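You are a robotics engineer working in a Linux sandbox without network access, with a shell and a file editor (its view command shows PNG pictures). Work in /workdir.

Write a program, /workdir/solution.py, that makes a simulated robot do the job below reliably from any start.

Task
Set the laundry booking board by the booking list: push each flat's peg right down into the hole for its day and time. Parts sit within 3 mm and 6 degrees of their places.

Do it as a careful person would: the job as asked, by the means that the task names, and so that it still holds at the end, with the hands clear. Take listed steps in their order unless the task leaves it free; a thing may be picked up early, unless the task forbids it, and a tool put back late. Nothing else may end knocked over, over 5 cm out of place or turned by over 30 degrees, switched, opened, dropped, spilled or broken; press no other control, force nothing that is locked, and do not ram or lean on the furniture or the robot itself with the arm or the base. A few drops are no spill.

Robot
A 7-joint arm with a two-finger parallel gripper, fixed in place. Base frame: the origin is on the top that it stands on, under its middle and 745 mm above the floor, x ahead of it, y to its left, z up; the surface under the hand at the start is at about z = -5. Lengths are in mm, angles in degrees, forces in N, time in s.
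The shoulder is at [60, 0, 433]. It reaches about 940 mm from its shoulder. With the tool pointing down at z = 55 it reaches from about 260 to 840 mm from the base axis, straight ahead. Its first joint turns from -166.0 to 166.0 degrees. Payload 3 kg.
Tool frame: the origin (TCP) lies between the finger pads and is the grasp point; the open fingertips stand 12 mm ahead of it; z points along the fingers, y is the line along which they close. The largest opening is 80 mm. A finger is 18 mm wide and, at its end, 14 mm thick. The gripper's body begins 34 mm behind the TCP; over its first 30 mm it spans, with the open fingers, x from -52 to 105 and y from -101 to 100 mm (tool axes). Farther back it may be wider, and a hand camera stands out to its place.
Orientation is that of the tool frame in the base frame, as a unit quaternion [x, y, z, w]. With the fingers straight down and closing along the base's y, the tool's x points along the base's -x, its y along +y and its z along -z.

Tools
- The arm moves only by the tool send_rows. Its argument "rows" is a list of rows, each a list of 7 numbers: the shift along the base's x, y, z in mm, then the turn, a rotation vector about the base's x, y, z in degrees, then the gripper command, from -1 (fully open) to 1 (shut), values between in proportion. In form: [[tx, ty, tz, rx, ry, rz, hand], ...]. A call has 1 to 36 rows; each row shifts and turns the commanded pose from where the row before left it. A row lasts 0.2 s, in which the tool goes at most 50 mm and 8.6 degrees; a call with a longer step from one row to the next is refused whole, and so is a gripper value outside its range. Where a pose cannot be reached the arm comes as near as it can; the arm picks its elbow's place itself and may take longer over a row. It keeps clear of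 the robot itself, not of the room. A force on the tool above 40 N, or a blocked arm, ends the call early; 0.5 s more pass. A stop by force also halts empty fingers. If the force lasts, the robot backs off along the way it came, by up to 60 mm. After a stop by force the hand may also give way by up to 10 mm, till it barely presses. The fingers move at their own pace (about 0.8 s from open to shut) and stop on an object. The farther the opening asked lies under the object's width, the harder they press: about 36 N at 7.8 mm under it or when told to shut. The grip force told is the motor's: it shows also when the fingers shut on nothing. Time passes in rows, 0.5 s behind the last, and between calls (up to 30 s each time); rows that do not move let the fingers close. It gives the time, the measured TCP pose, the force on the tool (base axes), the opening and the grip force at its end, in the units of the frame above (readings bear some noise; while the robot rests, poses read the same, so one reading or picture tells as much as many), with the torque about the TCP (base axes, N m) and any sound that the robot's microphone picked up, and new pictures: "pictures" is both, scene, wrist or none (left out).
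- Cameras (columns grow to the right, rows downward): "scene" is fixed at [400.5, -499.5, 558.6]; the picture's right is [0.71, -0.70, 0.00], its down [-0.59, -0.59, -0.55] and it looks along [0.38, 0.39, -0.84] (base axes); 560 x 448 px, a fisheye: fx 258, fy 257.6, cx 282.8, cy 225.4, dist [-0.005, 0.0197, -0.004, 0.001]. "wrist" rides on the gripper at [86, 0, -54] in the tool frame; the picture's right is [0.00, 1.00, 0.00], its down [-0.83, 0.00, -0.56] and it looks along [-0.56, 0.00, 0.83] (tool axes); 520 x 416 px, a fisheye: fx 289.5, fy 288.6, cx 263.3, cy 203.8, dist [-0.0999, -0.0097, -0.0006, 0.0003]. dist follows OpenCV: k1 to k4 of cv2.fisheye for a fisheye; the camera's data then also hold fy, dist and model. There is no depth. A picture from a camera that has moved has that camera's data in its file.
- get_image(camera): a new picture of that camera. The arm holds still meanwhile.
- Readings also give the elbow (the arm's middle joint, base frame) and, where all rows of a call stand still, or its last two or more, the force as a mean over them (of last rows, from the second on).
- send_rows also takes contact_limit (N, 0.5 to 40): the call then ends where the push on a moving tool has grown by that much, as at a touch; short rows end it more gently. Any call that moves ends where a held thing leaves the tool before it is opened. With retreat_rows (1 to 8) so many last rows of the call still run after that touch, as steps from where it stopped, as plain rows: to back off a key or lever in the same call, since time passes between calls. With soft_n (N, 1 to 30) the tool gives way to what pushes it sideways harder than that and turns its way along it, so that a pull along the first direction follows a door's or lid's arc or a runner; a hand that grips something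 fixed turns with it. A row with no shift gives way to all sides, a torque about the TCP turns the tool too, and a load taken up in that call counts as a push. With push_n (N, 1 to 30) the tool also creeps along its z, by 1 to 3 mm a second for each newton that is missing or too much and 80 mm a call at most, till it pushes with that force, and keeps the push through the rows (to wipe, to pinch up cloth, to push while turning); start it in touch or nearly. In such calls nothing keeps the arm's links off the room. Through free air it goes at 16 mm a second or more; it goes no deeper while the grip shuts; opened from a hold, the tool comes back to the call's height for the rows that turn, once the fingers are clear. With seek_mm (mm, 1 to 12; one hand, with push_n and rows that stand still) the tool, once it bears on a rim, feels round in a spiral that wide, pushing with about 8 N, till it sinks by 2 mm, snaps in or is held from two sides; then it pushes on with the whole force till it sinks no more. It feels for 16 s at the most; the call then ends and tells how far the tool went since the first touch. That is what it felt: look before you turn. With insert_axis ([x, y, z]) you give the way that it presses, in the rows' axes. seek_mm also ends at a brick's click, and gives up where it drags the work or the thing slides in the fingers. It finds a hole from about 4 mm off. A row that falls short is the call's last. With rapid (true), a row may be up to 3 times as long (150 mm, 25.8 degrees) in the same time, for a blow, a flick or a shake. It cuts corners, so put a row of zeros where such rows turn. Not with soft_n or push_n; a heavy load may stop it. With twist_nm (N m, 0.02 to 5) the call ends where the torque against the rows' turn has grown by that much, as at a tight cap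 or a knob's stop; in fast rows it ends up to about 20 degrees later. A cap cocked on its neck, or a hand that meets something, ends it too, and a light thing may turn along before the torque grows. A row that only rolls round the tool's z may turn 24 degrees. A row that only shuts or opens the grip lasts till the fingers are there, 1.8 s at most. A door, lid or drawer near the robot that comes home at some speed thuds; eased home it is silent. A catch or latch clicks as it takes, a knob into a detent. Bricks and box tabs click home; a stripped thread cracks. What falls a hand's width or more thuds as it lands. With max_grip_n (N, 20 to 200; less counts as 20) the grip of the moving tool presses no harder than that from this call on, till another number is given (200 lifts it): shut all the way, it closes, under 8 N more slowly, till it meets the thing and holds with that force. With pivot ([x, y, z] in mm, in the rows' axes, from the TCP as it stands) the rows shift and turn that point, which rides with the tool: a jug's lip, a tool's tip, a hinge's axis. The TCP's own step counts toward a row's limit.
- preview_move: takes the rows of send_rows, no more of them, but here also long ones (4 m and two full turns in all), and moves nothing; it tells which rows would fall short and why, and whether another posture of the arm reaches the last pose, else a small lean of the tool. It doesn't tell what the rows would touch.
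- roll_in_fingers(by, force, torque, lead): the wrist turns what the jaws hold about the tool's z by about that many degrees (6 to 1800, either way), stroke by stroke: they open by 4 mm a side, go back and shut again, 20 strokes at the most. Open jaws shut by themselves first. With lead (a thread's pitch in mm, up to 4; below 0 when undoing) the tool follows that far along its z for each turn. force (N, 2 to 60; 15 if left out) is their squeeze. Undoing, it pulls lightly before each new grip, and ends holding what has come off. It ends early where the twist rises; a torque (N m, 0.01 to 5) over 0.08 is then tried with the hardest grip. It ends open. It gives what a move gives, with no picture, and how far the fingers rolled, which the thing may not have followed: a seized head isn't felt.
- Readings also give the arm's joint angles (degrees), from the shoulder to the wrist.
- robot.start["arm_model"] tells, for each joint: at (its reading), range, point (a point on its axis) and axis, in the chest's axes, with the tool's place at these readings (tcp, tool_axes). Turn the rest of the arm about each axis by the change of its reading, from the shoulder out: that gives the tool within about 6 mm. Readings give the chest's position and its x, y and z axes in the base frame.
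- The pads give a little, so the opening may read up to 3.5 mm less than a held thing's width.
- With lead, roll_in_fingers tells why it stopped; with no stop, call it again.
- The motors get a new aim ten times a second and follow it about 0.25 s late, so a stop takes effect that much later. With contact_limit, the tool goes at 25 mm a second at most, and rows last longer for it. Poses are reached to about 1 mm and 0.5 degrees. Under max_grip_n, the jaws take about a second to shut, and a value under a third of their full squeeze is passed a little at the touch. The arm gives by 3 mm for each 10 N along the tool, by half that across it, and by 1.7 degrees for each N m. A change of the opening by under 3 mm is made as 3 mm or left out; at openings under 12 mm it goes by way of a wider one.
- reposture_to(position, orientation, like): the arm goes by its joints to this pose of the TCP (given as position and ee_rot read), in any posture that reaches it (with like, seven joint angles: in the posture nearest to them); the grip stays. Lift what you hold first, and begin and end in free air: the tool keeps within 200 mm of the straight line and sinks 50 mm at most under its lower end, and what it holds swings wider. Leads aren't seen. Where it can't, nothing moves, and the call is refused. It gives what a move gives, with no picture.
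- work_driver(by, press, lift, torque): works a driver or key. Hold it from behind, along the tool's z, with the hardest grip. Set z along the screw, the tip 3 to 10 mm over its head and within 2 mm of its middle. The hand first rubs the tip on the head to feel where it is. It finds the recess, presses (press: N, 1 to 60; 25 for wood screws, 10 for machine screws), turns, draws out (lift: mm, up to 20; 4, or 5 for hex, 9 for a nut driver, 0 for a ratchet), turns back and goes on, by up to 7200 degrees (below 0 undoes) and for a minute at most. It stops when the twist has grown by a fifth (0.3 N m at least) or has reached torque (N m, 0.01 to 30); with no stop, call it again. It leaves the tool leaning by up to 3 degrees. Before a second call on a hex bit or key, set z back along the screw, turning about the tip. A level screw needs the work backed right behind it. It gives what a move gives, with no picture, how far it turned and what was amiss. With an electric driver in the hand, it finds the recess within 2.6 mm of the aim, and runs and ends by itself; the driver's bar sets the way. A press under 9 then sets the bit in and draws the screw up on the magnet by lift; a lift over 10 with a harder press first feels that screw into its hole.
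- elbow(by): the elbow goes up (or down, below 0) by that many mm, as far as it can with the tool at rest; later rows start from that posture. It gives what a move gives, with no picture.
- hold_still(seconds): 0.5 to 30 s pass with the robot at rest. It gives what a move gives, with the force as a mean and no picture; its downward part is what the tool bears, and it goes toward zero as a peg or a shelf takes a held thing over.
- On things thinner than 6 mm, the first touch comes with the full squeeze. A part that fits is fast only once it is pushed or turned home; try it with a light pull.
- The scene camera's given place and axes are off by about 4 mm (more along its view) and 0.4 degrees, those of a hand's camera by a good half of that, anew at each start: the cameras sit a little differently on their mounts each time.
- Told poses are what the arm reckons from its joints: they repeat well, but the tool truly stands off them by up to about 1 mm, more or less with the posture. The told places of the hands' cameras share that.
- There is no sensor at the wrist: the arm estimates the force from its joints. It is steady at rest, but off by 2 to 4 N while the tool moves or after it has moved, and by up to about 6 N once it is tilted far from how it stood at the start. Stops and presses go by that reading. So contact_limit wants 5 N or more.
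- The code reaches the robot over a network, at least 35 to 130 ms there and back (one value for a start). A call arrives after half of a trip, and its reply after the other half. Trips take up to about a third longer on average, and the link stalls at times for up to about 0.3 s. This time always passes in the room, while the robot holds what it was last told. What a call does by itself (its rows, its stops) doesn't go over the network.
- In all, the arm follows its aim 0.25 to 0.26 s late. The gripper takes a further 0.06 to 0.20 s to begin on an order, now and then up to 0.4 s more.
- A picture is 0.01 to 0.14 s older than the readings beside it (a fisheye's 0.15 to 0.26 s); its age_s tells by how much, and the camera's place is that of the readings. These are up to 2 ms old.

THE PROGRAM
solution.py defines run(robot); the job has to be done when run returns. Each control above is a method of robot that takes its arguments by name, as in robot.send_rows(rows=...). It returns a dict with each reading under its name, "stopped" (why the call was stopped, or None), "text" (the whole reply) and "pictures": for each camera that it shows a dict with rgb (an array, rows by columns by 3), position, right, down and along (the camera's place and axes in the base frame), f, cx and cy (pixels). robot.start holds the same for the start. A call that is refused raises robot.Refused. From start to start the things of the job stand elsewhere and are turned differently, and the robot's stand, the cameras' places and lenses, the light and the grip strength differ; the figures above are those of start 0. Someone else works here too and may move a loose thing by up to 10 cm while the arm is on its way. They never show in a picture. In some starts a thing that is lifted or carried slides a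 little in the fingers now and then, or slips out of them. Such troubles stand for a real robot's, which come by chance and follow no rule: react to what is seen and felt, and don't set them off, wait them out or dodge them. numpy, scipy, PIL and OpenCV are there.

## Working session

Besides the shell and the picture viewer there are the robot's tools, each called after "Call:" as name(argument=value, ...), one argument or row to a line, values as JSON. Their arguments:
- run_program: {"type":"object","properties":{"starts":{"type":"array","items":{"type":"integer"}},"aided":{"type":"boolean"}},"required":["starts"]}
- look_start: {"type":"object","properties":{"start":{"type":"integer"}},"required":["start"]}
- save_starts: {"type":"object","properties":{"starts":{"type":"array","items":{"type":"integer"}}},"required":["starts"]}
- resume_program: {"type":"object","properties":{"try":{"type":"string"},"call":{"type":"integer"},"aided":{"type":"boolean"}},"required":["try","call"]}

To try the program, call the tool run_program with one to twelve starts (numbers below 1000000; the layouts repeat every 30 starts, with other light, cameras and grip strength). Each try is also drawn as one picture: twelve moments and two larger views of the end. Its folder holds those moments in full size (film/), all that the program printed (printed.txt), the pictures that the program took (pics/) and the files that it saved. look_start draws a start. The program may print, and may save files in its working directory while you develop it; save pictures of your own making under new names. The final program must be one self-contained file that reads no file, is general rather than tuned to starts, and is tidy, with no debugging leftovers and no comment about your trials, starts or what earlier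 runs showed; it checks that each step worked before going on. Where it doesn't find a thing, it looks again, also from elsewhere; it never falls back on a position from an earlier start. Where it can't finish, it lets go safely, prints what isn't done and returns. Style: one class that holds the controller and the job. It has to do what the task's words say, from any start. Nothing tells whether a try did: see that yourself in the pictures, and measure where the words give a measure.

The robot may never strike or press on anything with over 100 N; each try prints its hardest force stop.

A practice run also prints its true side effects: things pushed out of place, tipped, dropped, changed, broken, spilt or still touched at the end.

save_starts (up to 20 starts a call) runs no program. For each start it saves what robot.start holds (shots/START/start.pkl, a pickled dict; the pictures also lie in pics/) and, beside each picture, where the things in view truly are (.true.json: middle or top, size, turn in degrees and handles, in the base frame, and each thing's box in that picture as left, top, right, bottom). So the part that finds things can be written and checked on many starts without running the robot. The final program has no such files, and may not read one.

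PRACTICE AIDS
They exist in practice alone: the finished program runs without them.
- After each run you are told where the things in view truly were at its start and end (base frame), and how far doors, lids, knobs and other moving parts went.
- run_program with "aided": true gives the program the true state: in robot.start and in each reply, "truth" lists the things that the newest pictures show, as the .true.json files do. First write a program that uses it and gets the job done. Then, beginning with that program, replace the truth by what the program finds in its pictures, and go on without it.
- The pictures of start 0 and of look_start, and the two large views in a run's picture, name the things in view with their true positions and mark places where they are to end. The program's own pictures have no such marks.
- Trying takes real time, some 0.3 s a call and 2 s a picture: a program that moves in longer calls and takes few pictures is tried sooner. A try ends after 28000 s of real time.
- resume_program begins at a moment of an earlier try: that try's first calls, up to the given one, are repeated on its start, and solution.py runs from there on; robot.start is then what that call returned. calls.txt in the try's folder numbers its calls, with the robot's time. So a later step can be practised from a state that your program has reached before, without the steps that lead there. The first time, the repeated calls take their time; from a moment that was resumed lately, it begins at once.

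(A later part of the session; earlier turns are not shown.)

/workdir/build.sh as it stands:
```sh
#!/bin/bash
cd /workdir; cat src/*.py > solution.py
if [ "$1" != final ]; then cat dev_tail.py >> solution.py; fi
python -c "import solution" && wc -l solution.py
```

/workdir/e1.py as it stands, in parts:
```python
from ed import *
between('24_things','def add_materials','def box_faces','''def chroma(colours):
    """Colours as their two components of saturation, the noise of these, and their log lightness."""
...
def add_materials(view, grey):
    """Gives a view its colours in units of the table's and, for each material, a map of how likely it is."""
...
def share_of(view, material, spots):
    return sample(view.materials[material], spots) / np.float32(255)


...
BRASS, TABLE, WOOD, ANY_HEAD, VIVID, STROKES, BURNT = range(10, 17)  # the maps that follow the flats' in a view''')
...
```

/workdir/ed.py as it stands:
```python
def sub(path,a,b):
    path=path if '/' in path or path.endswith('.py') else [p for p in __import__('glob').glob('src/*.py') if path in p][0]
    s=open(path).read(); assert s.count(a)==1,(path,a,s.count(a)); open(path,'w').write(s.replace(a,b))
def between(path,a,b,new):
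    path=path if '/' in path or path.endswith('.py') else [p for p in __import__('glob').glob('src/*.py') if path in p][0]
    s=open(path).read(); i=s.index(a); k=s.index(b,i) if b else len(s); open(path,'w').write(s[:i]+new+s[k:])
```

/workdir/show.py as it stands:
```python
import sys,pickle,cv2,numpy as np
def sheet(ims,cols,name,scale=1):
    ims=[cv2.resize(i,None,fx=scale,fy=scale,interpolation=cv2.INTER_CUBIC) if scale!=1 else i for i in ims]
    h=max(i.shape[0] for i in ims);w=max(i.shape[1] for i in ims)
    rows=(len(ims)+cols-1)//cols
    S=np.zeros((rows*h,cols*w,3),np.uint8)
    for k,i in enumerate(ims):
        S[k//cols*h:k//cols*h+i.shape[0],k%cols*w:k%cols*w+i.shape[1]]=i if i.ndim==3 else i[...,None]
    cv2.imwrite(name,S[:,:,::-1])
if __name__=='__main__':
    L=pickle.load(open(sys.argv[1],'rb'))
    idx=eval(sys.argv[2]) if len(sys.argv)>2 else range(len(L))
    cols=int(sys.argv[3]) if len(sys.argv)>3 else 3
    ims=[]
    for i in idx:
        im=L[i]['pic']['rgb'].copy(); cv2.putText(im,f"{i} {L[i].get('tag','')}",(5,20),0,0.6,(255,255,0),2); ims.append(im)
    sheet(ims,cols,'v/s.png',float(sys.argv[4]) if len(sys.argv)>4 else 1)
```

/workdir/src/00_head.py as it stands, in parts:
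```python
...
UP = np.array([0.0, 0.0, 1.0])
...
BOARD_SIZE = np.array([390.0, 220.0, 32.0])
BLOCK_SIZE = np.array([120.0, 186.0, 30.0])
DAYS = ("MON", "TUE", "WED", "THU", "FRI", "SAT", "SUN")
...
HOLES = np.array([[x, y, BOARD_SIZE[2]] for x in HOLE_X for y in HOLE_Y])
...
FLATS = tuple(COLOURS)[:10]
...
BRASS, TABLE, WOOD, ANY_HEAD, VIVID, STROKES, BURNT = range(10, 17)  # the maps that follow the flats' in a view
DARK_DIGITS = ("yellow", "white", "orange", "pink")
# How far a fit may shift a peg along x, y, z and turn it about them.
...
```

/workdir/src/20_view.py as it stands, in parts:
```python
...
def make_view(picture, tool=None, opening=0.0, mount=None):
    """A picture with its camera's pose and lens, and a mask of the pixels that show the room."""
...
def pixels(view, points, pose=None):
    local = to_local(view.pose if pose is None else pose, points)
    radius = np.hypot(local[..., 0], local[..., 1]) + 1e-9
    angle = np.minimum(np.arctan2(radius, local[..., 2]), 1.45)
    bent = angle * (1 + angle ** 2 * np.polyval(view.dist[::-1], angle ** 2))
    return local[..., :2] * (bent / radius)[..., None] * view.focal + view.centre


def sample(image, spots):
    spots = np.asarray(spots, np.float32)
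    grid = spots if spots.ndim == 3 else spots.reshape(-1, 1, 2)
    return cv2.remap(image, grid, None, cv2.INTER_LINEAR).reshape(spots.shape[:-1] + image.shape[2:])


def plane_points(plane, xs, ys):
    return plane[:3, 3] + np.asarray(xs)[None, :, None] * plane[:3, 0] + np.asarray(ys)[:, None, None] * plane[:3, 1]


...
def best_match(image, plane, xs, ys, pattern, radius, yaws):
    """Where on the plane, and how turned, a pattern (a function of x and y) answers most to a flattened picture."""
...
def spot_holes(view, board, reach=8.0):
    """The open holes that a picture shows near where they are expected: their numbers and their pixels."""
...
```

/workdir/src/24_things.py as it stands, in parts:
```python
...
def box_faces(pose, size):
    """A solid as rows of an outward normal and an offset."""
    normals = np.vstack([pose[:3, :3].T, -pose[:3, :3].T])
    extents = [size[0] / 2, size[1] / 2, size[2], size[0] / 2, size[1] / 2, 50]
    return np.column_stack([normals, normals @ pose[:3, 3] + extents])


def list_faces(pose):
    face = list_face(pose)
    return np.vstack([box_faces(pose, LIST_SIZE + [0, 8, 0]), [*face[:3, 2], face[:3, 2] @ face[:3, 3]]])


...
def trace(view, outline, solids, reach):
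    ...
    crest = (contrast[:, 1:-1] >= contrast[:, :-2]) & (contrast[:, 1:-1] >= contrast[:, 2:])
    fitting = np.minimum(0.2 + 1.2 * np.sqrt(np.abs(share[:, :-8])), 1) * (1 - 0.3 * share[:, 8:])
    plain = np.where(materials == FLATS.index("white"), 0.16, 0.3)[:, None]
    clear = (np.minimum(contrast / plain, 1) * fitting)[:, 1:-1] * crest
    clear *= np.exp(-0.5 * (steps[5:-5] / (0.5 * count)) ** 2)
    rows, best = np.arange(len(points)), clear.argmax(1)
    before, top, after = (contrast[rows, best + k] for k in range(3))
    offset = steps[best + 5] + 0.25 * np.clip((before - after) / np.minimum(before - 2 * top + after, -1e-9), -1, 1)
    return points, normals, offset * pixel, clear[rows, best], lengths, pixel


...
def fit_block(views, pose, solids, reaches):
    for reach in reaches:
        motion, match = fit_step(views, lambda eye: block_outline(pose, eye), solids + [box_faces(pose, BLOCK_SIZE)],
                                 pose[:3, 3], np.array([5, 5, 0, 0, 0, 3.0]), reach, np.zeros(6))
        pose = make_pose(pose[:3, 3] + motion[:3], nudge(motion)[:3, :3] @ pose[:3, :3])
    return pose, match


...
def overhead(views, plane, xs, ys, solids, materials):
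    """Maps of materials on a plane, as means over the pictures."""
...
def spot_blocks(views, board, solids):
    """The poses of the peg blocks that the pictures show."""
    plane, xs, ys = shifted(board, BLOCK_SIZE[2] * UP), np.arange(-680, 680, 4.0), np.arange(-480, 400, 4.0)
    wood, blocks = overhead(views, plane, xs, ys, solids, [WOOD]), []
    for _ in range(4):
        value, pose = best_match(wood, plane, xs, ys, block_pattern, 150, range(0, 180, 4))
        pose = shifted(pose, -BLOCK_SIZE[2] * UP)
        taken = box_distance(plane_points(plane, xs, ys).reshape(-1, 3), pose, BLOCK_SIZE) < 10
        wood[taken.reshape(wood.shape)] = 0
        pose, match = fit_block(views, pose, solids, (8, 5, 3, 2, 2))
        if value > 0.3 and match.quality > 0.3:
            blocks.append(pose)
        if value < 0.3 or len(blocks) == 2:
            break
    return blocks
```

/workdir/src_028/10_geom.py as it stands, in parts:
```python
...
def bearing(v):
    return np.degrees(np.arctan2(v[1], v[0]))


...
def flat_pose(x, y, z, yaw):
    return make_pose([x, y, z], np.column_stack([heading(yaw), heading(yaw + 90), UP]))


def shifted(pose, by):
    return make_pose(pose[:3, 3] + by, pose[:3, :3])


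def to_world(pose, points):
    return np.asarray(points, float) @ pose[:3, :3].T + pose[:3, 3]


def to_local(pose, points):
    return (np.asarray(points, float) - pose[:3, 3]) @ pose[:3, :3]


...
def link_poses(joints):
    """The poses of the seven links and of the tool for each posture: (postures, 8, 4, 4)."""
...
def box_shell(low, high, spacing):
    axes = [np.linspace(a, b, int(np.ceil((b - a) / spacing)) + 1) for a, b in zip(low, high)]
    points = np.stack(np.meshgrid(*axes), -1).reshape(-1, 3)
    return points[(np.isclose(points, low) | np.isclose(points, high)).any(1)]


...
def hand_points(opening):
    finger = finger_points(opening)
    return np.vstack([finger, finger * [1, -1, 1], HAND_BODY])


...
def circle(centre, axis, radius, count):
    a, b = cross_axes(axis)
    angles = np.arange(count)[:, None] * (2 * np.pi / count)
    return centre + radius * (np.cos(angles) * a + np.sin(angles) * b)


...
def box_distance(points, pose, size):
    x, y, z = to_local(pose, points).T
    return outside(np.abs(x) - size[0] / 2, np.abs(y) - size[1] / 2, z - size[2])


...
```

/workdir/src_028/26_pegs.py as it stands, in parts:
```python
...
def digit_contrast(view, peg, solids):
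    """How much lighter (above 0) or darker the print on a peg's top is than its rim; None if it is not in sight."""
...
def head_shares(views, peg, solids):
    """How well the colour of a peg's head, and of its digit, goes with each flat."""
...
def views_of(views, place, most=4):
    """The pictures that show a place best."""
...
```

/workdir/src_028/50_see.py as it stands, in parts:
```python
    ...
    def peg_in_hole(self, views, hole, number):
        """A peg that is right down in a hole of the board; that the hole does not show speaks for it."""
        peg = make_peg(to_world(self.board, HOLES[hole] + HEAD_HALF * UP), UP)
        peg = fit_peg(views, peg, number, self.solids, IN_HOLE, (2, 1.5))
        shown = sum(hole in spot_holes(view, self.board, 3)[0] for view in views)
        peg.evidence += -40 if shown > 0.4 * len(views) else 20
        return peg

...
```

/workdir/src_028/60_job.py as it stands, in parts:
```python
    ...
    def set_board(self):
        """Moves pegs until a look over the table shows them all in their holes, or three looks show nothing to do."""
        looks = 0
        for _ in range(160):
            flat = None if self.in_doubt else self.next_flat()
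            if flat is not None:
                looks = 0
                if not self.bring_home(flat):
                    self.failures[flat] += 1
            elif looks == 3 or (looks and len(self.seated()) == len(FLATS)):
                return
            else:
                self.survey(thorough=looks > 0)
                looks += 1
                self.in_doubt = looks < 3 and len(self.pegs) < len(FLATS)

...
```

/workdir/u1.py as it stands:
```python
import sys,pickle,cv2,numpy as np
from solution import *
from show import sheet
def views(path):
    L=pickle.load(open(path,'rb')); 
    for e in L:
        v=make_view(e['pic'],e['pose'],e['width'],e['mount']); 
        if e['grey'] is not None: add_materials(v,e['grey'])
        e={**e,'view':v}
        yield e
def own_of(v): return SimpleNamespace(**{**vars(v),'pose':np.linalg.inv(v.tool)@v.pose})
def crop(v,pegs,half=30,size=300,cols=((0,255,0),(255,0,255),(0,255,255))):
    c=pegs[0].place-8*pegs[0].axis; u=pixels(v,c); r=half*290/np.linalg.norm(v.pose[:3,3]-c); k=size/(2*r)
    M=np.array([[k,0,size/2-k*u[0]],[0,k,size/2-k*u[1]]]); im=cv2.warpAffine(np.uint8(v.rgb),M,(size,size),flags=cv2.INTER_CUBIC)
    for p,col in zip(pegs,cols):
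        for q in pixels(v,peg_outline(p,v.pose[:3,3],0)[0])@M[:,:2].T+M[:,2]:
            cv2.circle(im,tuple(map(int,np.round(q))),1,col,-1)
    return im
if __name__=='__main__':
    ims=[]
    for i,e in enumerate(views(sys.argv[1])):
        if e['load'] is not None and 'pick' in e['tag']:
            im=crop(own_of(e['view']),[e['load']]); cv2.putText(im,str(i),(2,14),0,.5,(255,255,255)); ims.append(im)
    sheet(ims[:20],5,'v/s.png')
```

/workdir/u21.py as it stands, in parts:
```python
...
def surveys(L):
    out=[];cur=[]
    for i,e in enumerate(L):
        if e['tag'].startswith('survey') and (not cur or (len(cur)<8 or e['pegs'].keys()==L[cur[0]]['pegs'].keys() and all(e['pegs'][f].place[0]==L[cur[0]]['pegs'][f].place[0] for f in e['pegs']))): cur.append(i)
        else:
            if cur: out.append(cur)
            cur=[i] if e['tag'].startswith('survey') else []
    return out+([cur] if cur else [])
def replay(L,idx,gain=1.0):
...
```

```bash
cd /workdir && python - <<'E'
from u21 import *
L=pickle.load(open('runs/029_start440/log.pkl','rb')); A=surveys(L)
for k,idx in enumerate(A):
    e=L[idx[-1]]
    if not 150<idx[0]<300 and k not in (len(A)-3,): continue
    V=[add_materials(make_view(L[i]['pic'],L[i]['pose'],L[i]['width'],e['mount']),e['grey']) for i in idx]
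    print(k,idx[0],[(np.round(b[:2,3]).tolist(),round(bearing(b[:3,0]))) for b in spot_blocks(V,e['board'],[box_faces(e['board'],BOARD_SIZE),list_faces(e['list'])])])
E
sed -n 298,316p runs/029_start440/log.txt | cut -c1-220;  sed -n 381,392p runs/029_start440/log.txt | cut -c1-220
```

```text
11 202 [([495.0, -508.0], 94), ([490.0, 99.0], 90)]
12 211 [([495.0, -507.0], 94), ([490.0, 99.0], 90)]
13 228 [([495.0, -508.0], 94), ([489.0, 98.0], 90)]
14 237 [([495.0, -507.0], 94), ([490.0, 99.0], 90)]
15 262 [([495.0, -508.0], 94), ([573.0, 132.0], 91)]
16 271 [([495.0, -507.0], 94), ([574.0, 132.0], 91)]
17 287 [([496.0, -507.0], 94), ([574.0, 132.0], 91)]
18 295 [([495.0, -508.0], 94), ([574.0, 132.0], 91)]
24 395 [([495.0, -506.0], 94), ([574.0, 132.0], 91)]
  1288s p195 confirm:white -> True peg[374.1 184.8   8.1][-77 -64   0] q0.92 e78 l150 cpu0
  go 4 {width=26.0 cost=204.0 gap=1.9 opening=32.0 descent=55.0 tilt=-25} hang 65
  1300s p196 confirm:white -> True peg[374.4 184.8   8.1][-75 -66   0] q0.69 e57 l128 cpu0
  p197 load [1.7 0.  3.6] 65.0 -> [2.1 0.1 3.6] 65.0 q0.86 w24.8
 1306s p197 pick:white -> True  cpu1
  go 36 {yaw=240.0 lean=-90.0 cost=14.8 descent=40.0 tilt=-25} 
  p198 load [2.1 0.1 3.6] 65.0 -> [2.1 0.2 3.3] 65.0 q0.83 w24.8
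   1314s p199 confirm:white -> True peg[408.6 274.6   8.1][-49 -87   0] q0.76 e66 l128 cpu0
  1322s p200 confirm:white -> True peg[408.6 273.8   8.1][-48 -87   0] q0.89 e73 l150 cpu0
  go 10 {width=26.0 cost=146.9 gap=6.1 opening=40.0 descent=55.0 tilt=-32} hang 58
  1334s p201 confirm:white -> True peg[408.6 273.9   8.1][-48 -88   0] q0.73 e60 l123 cpu0
  p202 load [0.8 0.  8.9] 58.0 -> [0.5 0.3 8.9] 58.0 q0.71 w24.8
 1340s p202 pick:white -> True  cpu2
    ! 698 reposture_to {} the held thing left the tool; the commanded pose is now the   [380.2 285.3  86.9] [-0.2 -2.9 -3. ] 0.0
  go 40 None 
  p202 load [0.5 0.3 8.9] 58.0 -> LOST w0.0
1349s p202 bring_home:white -> False  cpu4
 1386s p211 find_list -> view  cpu2
1386s p211 survey -> None 
  1716s p258 confirm:white -> True peg[334.9 221.7   5.1][   0    0 -100] q0.84 e58 l132 cpu0
  go 14 {width=16.0 cost=236.3 gap=4.9 opening=30.0 descent=55.0 tilt=62} hang -118
  1721s p259 confirm:white -> True peg[334.6 221.6   5.1][   0    0 -100] q0.78 e45 l118 cpu0
  p260 load [-21.9   0.   18.4] -118.0 -> [-22.   -0.3  18.5] -118.0 q0.41 w15.8
 1727s p260 pick:white -> True  cpu1
  go 28 {yaw=320.0 lean=90.0 cost=24.2 descent=40.0 tilt=-28} 
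  p261 load [-22.   -0.3  18.5] -118.0 -> [-22.   -0.3  18.5] -118.0 q0.41 w15.8
    ! 885 send_rows {'contact_limit': 8.0} stopped in row 3: the force on the tool changed by as much a  [483.8 132.2  40.3] [ 1.3 -1.8 -0.1] 15.8
   1742s p262 confirm:white -> False None cpu0
1742s p262 bring_home:white -> False  cpu2
 1780s p271 find_list -> view  cpu2
1780s p271 survey -> None 
```

```bash
cd /workdir && cat > u22.py <<'E'
from u1 import *
L=pickle.load(open('runs/029_start440/log.pkl','rb'))
ims=[]
for i in eval(sys.argv[1]):
    e=L[i]; v=make_view(e['pic'],e['pose'],e['width'],e['mount']); im=e['pic']['rgb'].copy()
    for (x,y,a),c in (((490,99,90),(255,0,0)),((574,132,91),(0,200,0))):
        P=to_world(flat_pose(x,y,-5,a),box_shell([-60,-93,30],[60,93,30.001],10)); P=P[(np.abs(to_local(flat_pose(x,y,-5,a),P)[:,:2])>[59,92]).any(1)]
        for q in pixels(v,P): cv2.circle(im,tuple(map(int,q)),1,c,-1)
    cv2.putText(im,f"{i} {e['tag']}",(5,20),0,0.6,(255,255,0),2); ims.append(im)
sheet(ims,4,'v/s.png',0.75)
E
python u22.py "[251,252,253,254,255,256,257,258,259,260,261,262]"; sed -n 370,381p runs/029_start440/log.txt | cut -c1-220
```

```text
      missing [] blocks [array([-295.2,  -33.9,    0. ])] cpu34
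  1686s p253 confirm:purple -> True peg[ 309.4 -534.    27.1][  0   0 100] q0.96 e55 l82 cpu0
  go 23 {width=26.0 cost=16.7 gap=7.0 opening=40.0 descent=55.0 tilt=0} hang 0
  1691s p254 confirm:purple -> True peg[ 310.2 -534.2   27.1][  0   0 100] q0.80 e72 l132 cpu0
  p255 load [0. 0. 5.] 0.0 -> [0.4 0.3 5.1] 0.0 q0.90 w24.8
 1697s p255 pick:purple -> True  cpu1
  p256 load [0.4 0.3 5.1] 0.0 -> [0.4 0.4 5.2] 0.0 q0.89 w24.8
    ! 863 send_rows {'contact_limit': 8.0} stopped in row 19: the force on the tool changed by as much   [ 493.1 -318.9   42.6] [-0.7 -0.6  0.9] 24.8
  1707s p256 push_home -> True depth 21.8 cpu0
   1710s p257 confirm:purple -> True peg[ 492.3 -319.    37.1][  0   0 100] q0.96 e95 l97 cpu0
1710s p257 bring_home:purple -> True  cpu2
  1716s p258 confirm:white -> True peg[334.9 221.7   5.1][   0    0 -100] q0.84 e58 l132 cpu0
```

View /workdir/v/s.png

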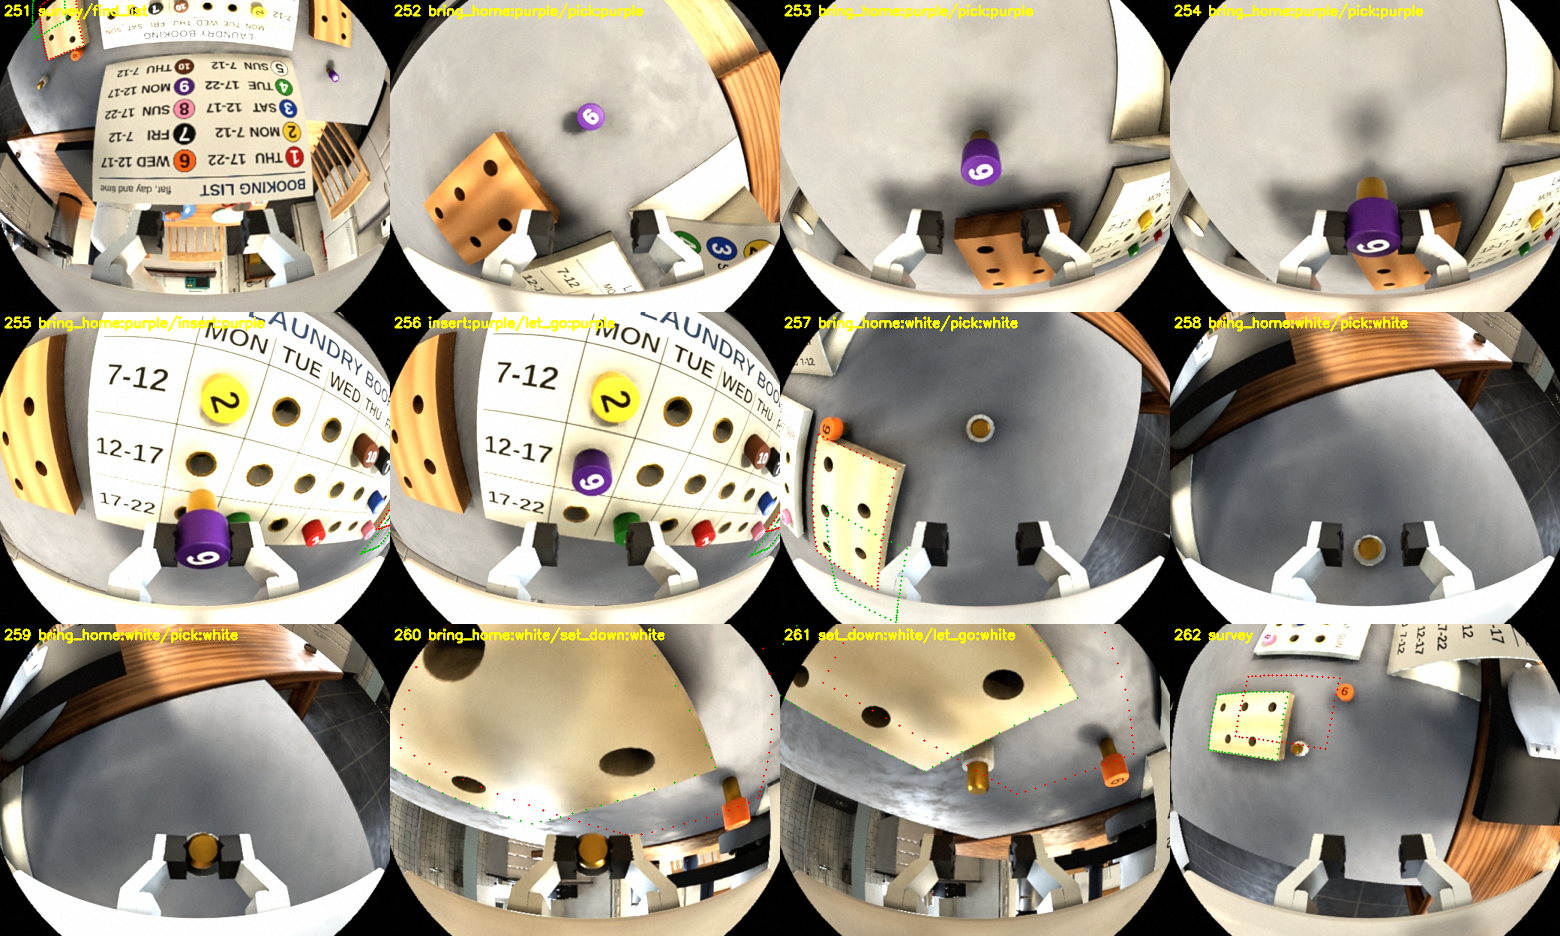

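```bash
cd /workdir && python - <<'E'
from u21 import *
C=pickle.load(open('runs/029_start440/calls.pkl','rb'))
B=flat_pose(490,99,-5,90); B2=flat_pose(574,132,-5,91)
for n in range(868,887):
    c=C[n]
    if c[3] is None: continue
    Q=np.linspace(c[2],c[3],30); P=link_poses(Q)[:,-1]
    g=[min(box_distance(to_world(p,hand_points(c[6])),b,BLOCK_SIZE).min() for p in P) for b in (B,B2)]
    print(n+1,c[0],np.round(c[4]),np.round(c[5],1),c[6],c[7],c[8],np.round(g))
E
grep -l "someone\|moved" runs/*/printed.txt | head
```

```text
869 reposture_to [359. 215. 100.] [ 0.4 -1.  -0.5] 35.0 1718.4 bring_home:white/pick:white [68. 88.]
870 reposture_to [341. 219.  88.] [ 1.7 -1.3 -2. ] 35.0 1719.6 bring_home:white/pick:white [39. 71.]
871 send_rows [340. 220.  88.] [ 1.7 -0.8 -2.2] 30.0 1720.6 bring_home:white/pick:white [39. 71.]
872 send_rows [340. 219.  82.] [ 2.  -0.7 -1.9] 30.0 1721.6 bring_home:white/pick:white [33. 67.]
873 send_rows [340. 219.  34.] [ 2.9 -0.3 -0.1] 30.0 1724.6 bring_home:white/pick:white [-2. 47.]
874 send_rows [340. 219.  34.] [ 3.  -0.3 -0.1] 15.8 1725.7 bring_home:white/pick:white [-3. 47.]
875 send_rows [340. 219.  89.] [ 1.3 -2.5 -3.7] 15.8 1727.1 bring_home:white/pick:white [-3. 47.]
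876 reposture_to [357. 210.  80.] [ 1.4 -1.6 -2. ] 15.8 1729.0 bring_home:white/set_down:white [ 6. 58.]
877 reposture_to [375. 202.  73.] [ 0.3 -2.4 -1.6] 15.8 1730.3 bring_home:white/set_down:white [-13.  12.]
878 reposture_to [394. 192.  68.] [-0.2 -1.7  4.2] 15.8 1731.5 bring_home:white/set_down:white [-15. -12.]
879 reposture_to [413. 182.  65.] [-1.7 -0.9  8.2] 15.8 1732.8 bring_home:white/set_down:white [-12. -12.]
880 reposture_to [430. 170.  58.] [1.2 0.4 0.2] 15.8 1734.1 bring_home:white/set_down:white [-9. -9.]
881 reposture_to [448. 159.  55.] [ 0.3 -1.2 -1. ] 15.8 1735.4 bring_home:white/set_down:white [-9. -9.]
882 reposture_to [466. 146.  54.] [ 0.6 -0.2 -2. ] 15.8 1736.7 bring_home:white/set_down:white [1. 1.]
883 reposture_to [485. 133.  54.] [ 1.5 -1.4 -0.5] 15.8 1738.0 bring_home:white/set_down:white [10. 10.]
884 send_rows [483. 132.  44.] [0.8 0.  0. ] 15.8 1738.9 bring_home:white/set_down:white [4. 4.]
885 send_rows [484. 132.  40.] [ 1.3 -1.8 -0.1] 15.8 1740.0 bring_home:white/set_down:white [-0. -0.]
886 send_rows [484. 132.  40.] [ 1.4 -1.4 -0.8] 27.7 1741.0 set_down:white/let_go:white [-0. -0.]
887 send_rows [483. 132.  95.] [ 1.3 -0.3 -1.9] 27.7 1742.4 set_down:white/let_go:white [1. 1.]
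runs/008_start28/printed.txt
```

```bash
cd /workdir && cat > e2.py <<'E'
from ed import *
sub('24_things','''    return points, normals, offset * pixel, clear[rows, best], lengths, pixel
''','''    unseen = share_of(view, BURNT, spots[:, count + 4]) * np.isin(materials, PALE) * (1 - clear[rows, best])
    return points, normals, offset * pixel, clear[rows, best], lengths * (1 - 0.8 * unseen), pixel
''')
sub('00_head','''DARK_DIGITS =''','''PALE = (FLATS.index("white"), FLATS.index("pink"), ANY_HEAD)         # heads that strong light can burn out
DARK_DIGITS =''')
E
python e2.py && ./build.sh && python u21.py runs/029_start440 0 -3 -2 -1; GAIN=1.15 python u21.py runs/029_start440 0 7 -3 -1
```

```text
1854 solution.py
0 6 8 21s blocks [[495, -507], [490, 99]] missing []
   red[432,-543,35]a1.0e60 yellow[666,69,5]a-1.0e61 blue[667,-470,5]a-1.0e57 green[497,-539,35]a1.0e60 white[306,146,5]a-1.0e41 orange[382,63,27]a1.0e30 black[562,-535,35]a1.0e64 pink[503,205,8]a0.0e70 purple[490,67,35]a1.0e60 brown[460,-477,35]a1.0e51
-3 395 8 33s blocks [[495, -506], [574, 132]] missing []
   red*e69 yellow*e56 blue*e76 green*e64 white*e20 orange*e54 black*e72 pink*e42 purple*e66 brown*e66
-2 403 15 34s blocks [[495, -508], [574, 132]] missing ['white']
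   red*e72 yellow*e69 blue*e76 green*e74 orange*e66 black*e67 pink*e42 purple*e72 brown*e72
-1 418 15 37s blocks [[495, -508], [574, 132]] missing ['white']
   red*e82 yellow*e72 blue*e80 green*e81 orange*e65 black*e75 pink*e50 purple*e83 brown*e76
0 6 8 20s blocks [[495, -507]] missing []
   red[432,-543,35]a1.0e59 yellow[666,69,5]a-1.0e56 blue[667,-470,5]a-1.0e56 green[497,-539,35]a1.0e56 white[306,146,5]a-1.0e40 orange[382,63,27]a1.0e17 black[562,-536,35]a1.0e64 pink[503,205,8]a0.0e67 purple[491,67,27]a1.0e35 brown[460,-477,35]a1.0e49
7 102 15 33s blocks [[495, -507]] missing ['pink']
   red*e78 yellow[602,171,8]a0.0e51 blue[728,-491,5]a-1.0e46 green*e66 white[374,184,8]a0.0e66 orange[382,63,27]a1.0e25 black*e72 purple[490,66,27]a1.0e36 brown*e57
-3 395 8 35s blocks [[495, -506], [574, 132]] missing []
   red*e66 yellow*e42 blue*e68 green*e58 white*e15 orange*e51 black*e70 pink*e35 purple*e59 brown*e58
-1 418 15 36s blocks [[495, -508], [574, 132]] missing ['white']
   red*e81 yellow*e57 blue*e73 green*e78 orange*e62 black*e74 pink*e46 purple*e78 brown*e71
```

```bash
cd /workdir && cat > u23.py <<'E'
from u21 import *
from show import sheet
L=pickle.load(open(sys.argv[1]+'/log.pkl','rb')); gain=float(sys.argv[3])
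ims=[]
for i in eval(sys.argv[2]):
    e=L[i]; p={**e['pic'],'rgb':np.uint8(np.clip(e['pic']['rgb']*gain,0,255))}
    v=add_materials(make_view(p,e['pose'],e['width'],e['mount']),e['grey']*gain)
    M=v.materials
    ims+=[v.rgb,np.dstack([M[WOOD],M[TABLE],M[4]]),np.dstack([M[VIVID],M[BRASS],M[BURNT]])]
    pts=np.array([[490+x,100+y,25] for x in (-50,50) for y in (-5,45)]); s=pixels(v,pts)
    print(sample(v.rgb,s).tolist(),{k:share_of(v,k,s).round(2).tolist() for k in range(13) if share_of(v,k,s).max()>0.1})
sheet(ims,3,'v/s.png')
E
python u23.py runs/029_start440 "[10,11,12]" 1.15
```

```text
[[255, 255, 219], [255, 255, 188], [255, 255, 224], [255, 255, 199]] {4: [0.5600000023841858, 0.07000000029802322, 0.5699999928474426, 0.20000000298023224], 12: [0.3700000047683716, 0.8899999856948853, 0.33000001311302185, 0.7599999904632568]}
[[255, 255, 249], [255, 255, 207], [255, 255, 247], [255, 255, 210]] {4: [0.44999998807907104, 0.3700000047683716, 0.4699999988079071, 0.4399999976158142], 11: [0.3100000023841858, 0.0, 0.33000001311302185, 0.0], 12: [0.14000000059604645, 0.5899999737739563, 0.1599999964237213, 0.5199999809265137]}
[[255, 255, 224], [255, 255, 194], [255, 255, 225], [255, 255, 206]] {4: [0.5699999928474426, 0.11999999731779099, 0.5699999928474426, 0.36000001430511475], 12: [0.3400000035762787, 0.8399999737739563, 0.3199999928474426, 0.6000000238418579]}
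```

View /workdir/v/s.png

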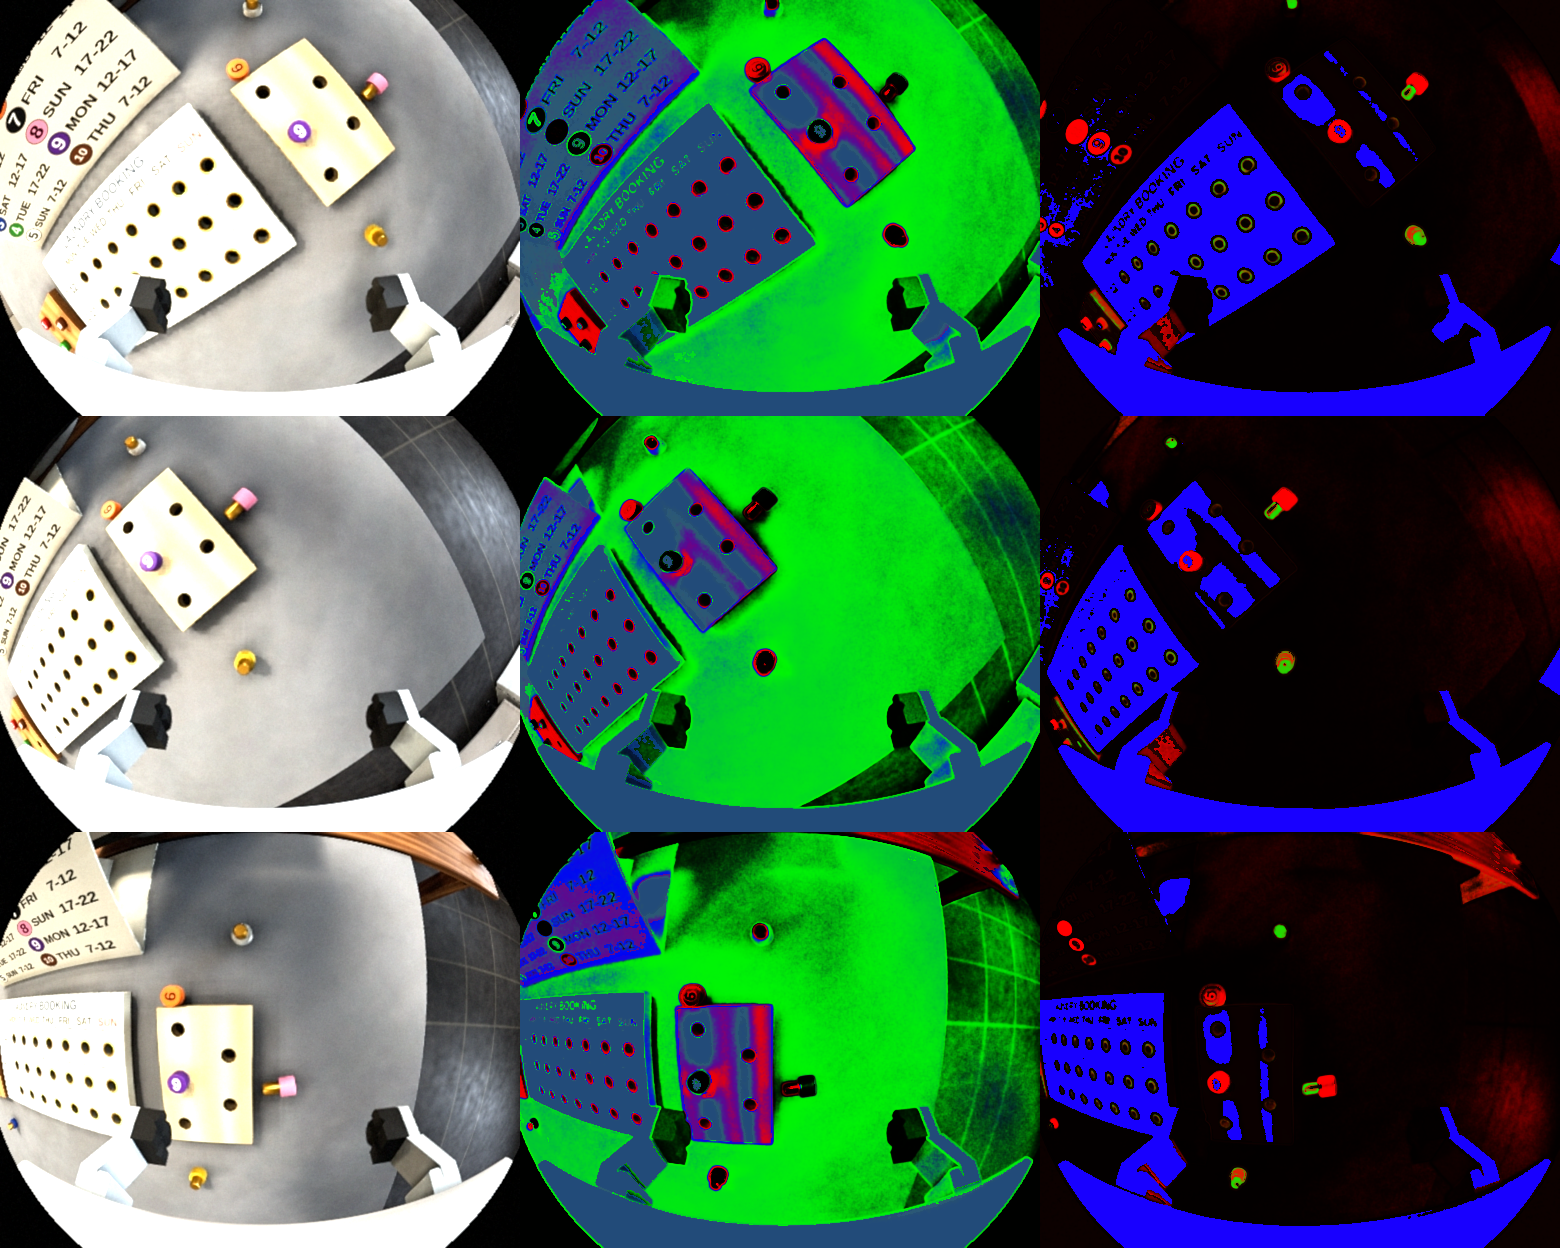

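```bash
cd /workdir && cat > u24.py <<'E'
from u21 import *
import glob
def cands(views, board, solids, w):
    plane, xs, ys = shifted(board, BLOCK_SIZE[2] * UP), np.arange(-680, 680, 4.0), np.arange(-480, 400, 4.0)
    m = overhead(views, plane, xs, ys, solids, [WOOD, 4]); wood=np.float32(m[:1]+w*m[1:]); out=[]
    for _ in range(4):
        value, pose = best_match(wood, plane, xs, ys, block_pattern, 150, range(0, 180, 4))
        pose = shifted(pose, -BLOCK_SIZE[2] * UP)
        taken = box_distance(plane_points(plane, xs, ys).reshape(-1, 3), pose, BLOCK_SIZE) < 10
        wood[taken.reshape(wood.shape)] = 0
        pose, match = fit_block(views, pose, solids, (8, 5, 3, 2, 2))
        out.append(f"{np.round(to_local(board,pose[:3,3])[:2]).astype(int).tolist()}v{value:.2f}q{match.quality:.2f}".replace(' ',''))
    return ' '.join(out)
for d,gain in [('runs/029_start440',1),('runs/029_start440',1.15),('runs/029_start440',1.3)]+[(d,1) for d in sorted(glob.glob('runs/02[5-7]*'))[::2]]:
    if not os.path.exists(d+'/log.pkl'): continue
    L=pickle.load(open(d+'/log.pkl','rb')); idx=surveys(L)[0]; e=L[idx[-1]]
    V=[add_materials(make_view({**L[i]['pic'],'rgb':np.uint8(np.clip(L[i]['pic']['rgb']*gain,0,255))},L[i]['pose'],L[i]['width'],e['mount']),e['grey']*gain) for i in idx]
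    for w in (0,0.5): print(d[5:],gain,w,cands(V,e['board'],[box_faces(e['board'],BOARD_SIZE),list_faces(e['list'])],w),flush=True)
    del L
E
python u24.py
```

```text
029_start440 1 0 [-295,-33]v0.66q0.82 [-439,348]v0.57q0.15 [310,0]v0.46q0.85 [-308,307]v0.20q0.05
029_start440 1 0.5 [310,0]v0.57q0.85 [-438,336]v0.57q0.14 [-295,-33]v0.56q0.82 [-280,309]v0.23q0.07
029_start440 1.15 0 [-295,-34]v0.66q0.78 [-437,342]v0.37q0.16 [310,0]v0.29q0.77 [-281,309]v0.20q0.07
029_start440 1.15 0.5 [-295,-34]v0.57q0.78 [-439,336]v0.45q0.16 [310,0]v0.43q0.77 [-280,309]v0.25q0.07
029_start440 1.3 0 [-295,-34]v0.63q0.74 [-343,338]v0.26q0.07 [310,0]v0.18q0.70 [-495,303]v0.18q0.04
029_start440 1.3 0.5 [-295,-34]v0.54q0.74 [-438,336]v0.31q0.16 [310,0]v0.29q0.70 [-280,309]v0.23q0.06
025_start120 1 0 [320,-7]v0.72q0.93 [-310,-33]v0.67q0.88 [-443,343]v0.62q0.16 [414,373]v0.25q0.12
025_start120 1 0.5 [320,-7]v0.71q0.93 [-310,-33]v0.65q0.88 [-442,341]v0.61q0.15 [423,353]v0.26q0.16
025_start125 1 0 [345,-22]v0.74q0.91 [-296,-13]v0.70q0.83 [-354,365]v0.37q0.03 [588,356]v0.36q0.12
025_start125 1 0.5 [345,-22]v0.73q0.91 [-296,-13]v0.57q0.83 [-339,348]v0.37q0.04 [589,355]v0.34q0.12
025_start127 1 0 [320,-20]v0.73q0.97 [-339,15]v0.72q0.89 [-416,370]v0.36q0.10 [394,346]v0.23q0.08
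025_start127 1 0.5 [320,-20]v0.71q0.97 [-339,15]v0.65q0.89 [-416,370]v0.35q0.10 [416,315]v0.25q0.08
025_start129 1 0 [309,-18]v0.72q0.90 [-319,-39]v0.65q0.87 [-324,355]v0.47q0.11 [-515,348]v0.29q0.13
025_start129 1 0.5 [309,-18]v0.70q0.90 [-319,-39]v0.59q0.87 [-326,348]v0.44q0.10 [-515,344]v0.28q0.12
025_start133 1 0 [287,-18]v0.74q0.93 [-292,-33]v0.65q0.88 [-313,354]v0.27q0.10 [-516,339]v0.20q0.07
025_start133 1 0.5 [287,-18]v0.75q0.93 [-292,-33]v0.61q0.88 [-355,308]v0.30q0.07 [-508,339]v0.22q0.08
026_start135 1 0 [290,-23]v0.74q0.87 [-335,-19]v0.71q0.80 [-430,360]v0.40q0.08 [-271,355]v0.27q0.07
026_start135 1 0.5 [290,-23]v0.75q0.87 [-335,-19]v0.67q0.81 [-430,360]v0.41q0.08 [-269,300]v0.27q0.04
026_start139 1 0 [312,-16]v0.71q0.95 [-334,-25]v0.67q0.89 [-445,345]v0.55q0.11 [-258,361]v0.39q0.10
026_start139 1 0.5 [312,-16]v0.71q0.95 [-334,-25]v0.64q0.89 [-445,345]v0.53q0.12 [-255,342]v0.38q0.10
026_start143 1 0 [-303,-12]v0.79q0.88 [296,-1]v0.68q0.91 [-438,359]v0.45q0.11 [-235,362]v0.33q0.15
026_start143 1 0.5 [296,-1]v0.73q0.91 [-303,-12]v0.73q0.88 [-437,348]v0.44q0.10 [-242,339]v0.32q0.10
026_start148 1 0 [-295,-21]v0.72q0.82 [280,2]v0.67q0.89 [-387,349]v0.41q0.10 [297,371]v0.30q0.13
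026_start148 1 0.5 [280,2]v0.68q0.89 [-295,-21]v0.65q0.82 [-391,341]v0.39q0.11 [-241,294]v0.29q0.07
026_start156 1 0 [300,-1]v0.78q0.89 [-312,4]v0.73q0.88 [-425,369]v0.38q0.09 [529,372]v0.17q0.10
026_start156 1 0.5 [300,-1]v0.78q0.90 [-312,4]v0.69q0.88 [-425,369]v0.37q0.09 [531,362]v0.17q0.11
027_start186 1 0 [-313,3]v0.75q0.87 [300,0]v0.74q0.93 [-433,368]v0.37q0.10 [-307,316]v0.09q0.04
027_start186 1 0.5 [300,0]v0.75q0.93 [-313,3]v0.69q0.87 [-432,367]v0.37q0.09 [-306,303]v0.13q0.03
027_start216 1 0 [300,0]v0.80q0.92 [-313,2]v0.74q0.83 [-432,365]v0.37q0.12 [-307,311]v0.08q0.02
027_start216 1 0.5 [300,0]v0.79q0.92 [-313,2]v0.69q0.83 [-433,364]v0.37q0.11 [-306,304]v0.11q0.03
```

```bash
cd /workdir && cat > e3.py <<'E'
from ed import *
between('24_things','''    for _ in range(4):
        value, pose = best_match(wood''','''    return blocks''','''    for _ in range(7):
        pose = shifted(best_match(wood, plane, xs, ys, block_pattern, 150, range(0, 180, 4))[1], -BLOCK_SIZE[2] * UP)
        taken = box_distance(plane_points(plane, xs, ys).reshape(-1, 3), pose, BLOCK_SIZE) < 10
        wood[taken.reshape(wood.shape)] = 0
        pose, match = fit_block(views, pose, solids, (8, 5, 3, 2, 2))
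        if match.quality > 0.4:
            blocks.append(pose)
        if len(blocks) == BLOCK_COUNT:
            break
''')
sub('00_head','BLOCK_SIZE = np.array([120.0, 186.0, 30.0])','BLOCK_SIZE, BLOCK_COUNT = np.array([120.0, 186.0, 30.0]), 2')
sub('60_job','self.in_doubt = looks < 3 and len(self.pegs) < len(FLATS)','self.in_doubt = looks < 3 and (len(self.pegs) < len(FLATS) or len(self.blocks) < BLOCK_COUNT)')
E
python e3.py; ./build.sh; cat > u25.py <<'E'
from u21 import *
from u1 import crop, sheet
L=pickle.load(open('runs/029_start440/log.pkl','rb')); A=surveys(L); ims=[]
for k in (-3,-2,-1):
    e=L[A[k][-1]]
    V=[add_materials(make_view(L[i]['pic'],L[i]['pose'],L[i]['width'],e['mount']),e['grey']) for i in A[k]]
    j=replay(L,A[0][:0]+A[k][:1]); j.pegs={}
    place=to_world(j.board,HOLES[18]+10*UP); vs=views_of(V,place)
    p=j.peg_in_hole(vs,18,4); print(p.quality,p.length,p.digit,p.evidence,[18 in spot_holes(v,j.board,3)[0] for v in vs],[digit_contrast(v,p,j.solids) for v in vs],head_shares(vs,p,j.solids).round(2).tolist())
    ims+=[crop(v,[p],half=50,cols=()) for v in vs]
sheet(ims,4,'v/s.png')
E
python u25.py
```

```text
1853 solution.py
0.3550319185120066 182.7095862229134 -0.3401407721452415 19.953013716784692 [False, False, False, False] [np.float64(-0.4887952279299498), np.float64(-0.4111315310001374), np.float64(-0.25348855555057526), np.float64(-0.20714777410030366)] [0.0, 0.0, 0.0, 0.0, 0.92, 0.0, 0.0, 0.06, 0.0, 0.0]
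0.39451912132190714 212.7994693118404 -0.3584780409000814 22.632320026488884 [False, False, False, False] [np.float64(-0.47181962095201013), np.float64(-0.37921655625104905), np.float64(-0.2709457010030747), np.float64(-0.3119302853941917)] [0.0, 0.0, 0.0, 0.01, 0.92, 0.0, 0.0, 0.06, 0.0, 0.0]
0.4447187677830707 261.9889993391025 -0.5531594178328911 30.38766150474216 [False, False, False, False] [np.float64(-0.8627818375825882), np.float64(-0.5086015228182077), np.float64(-0.2880948930978775), None] [0.0, 0.0, 0.0, 0.01, 0.95, 0.0, 0.0, 0.03, 0.0, 0.0]
```

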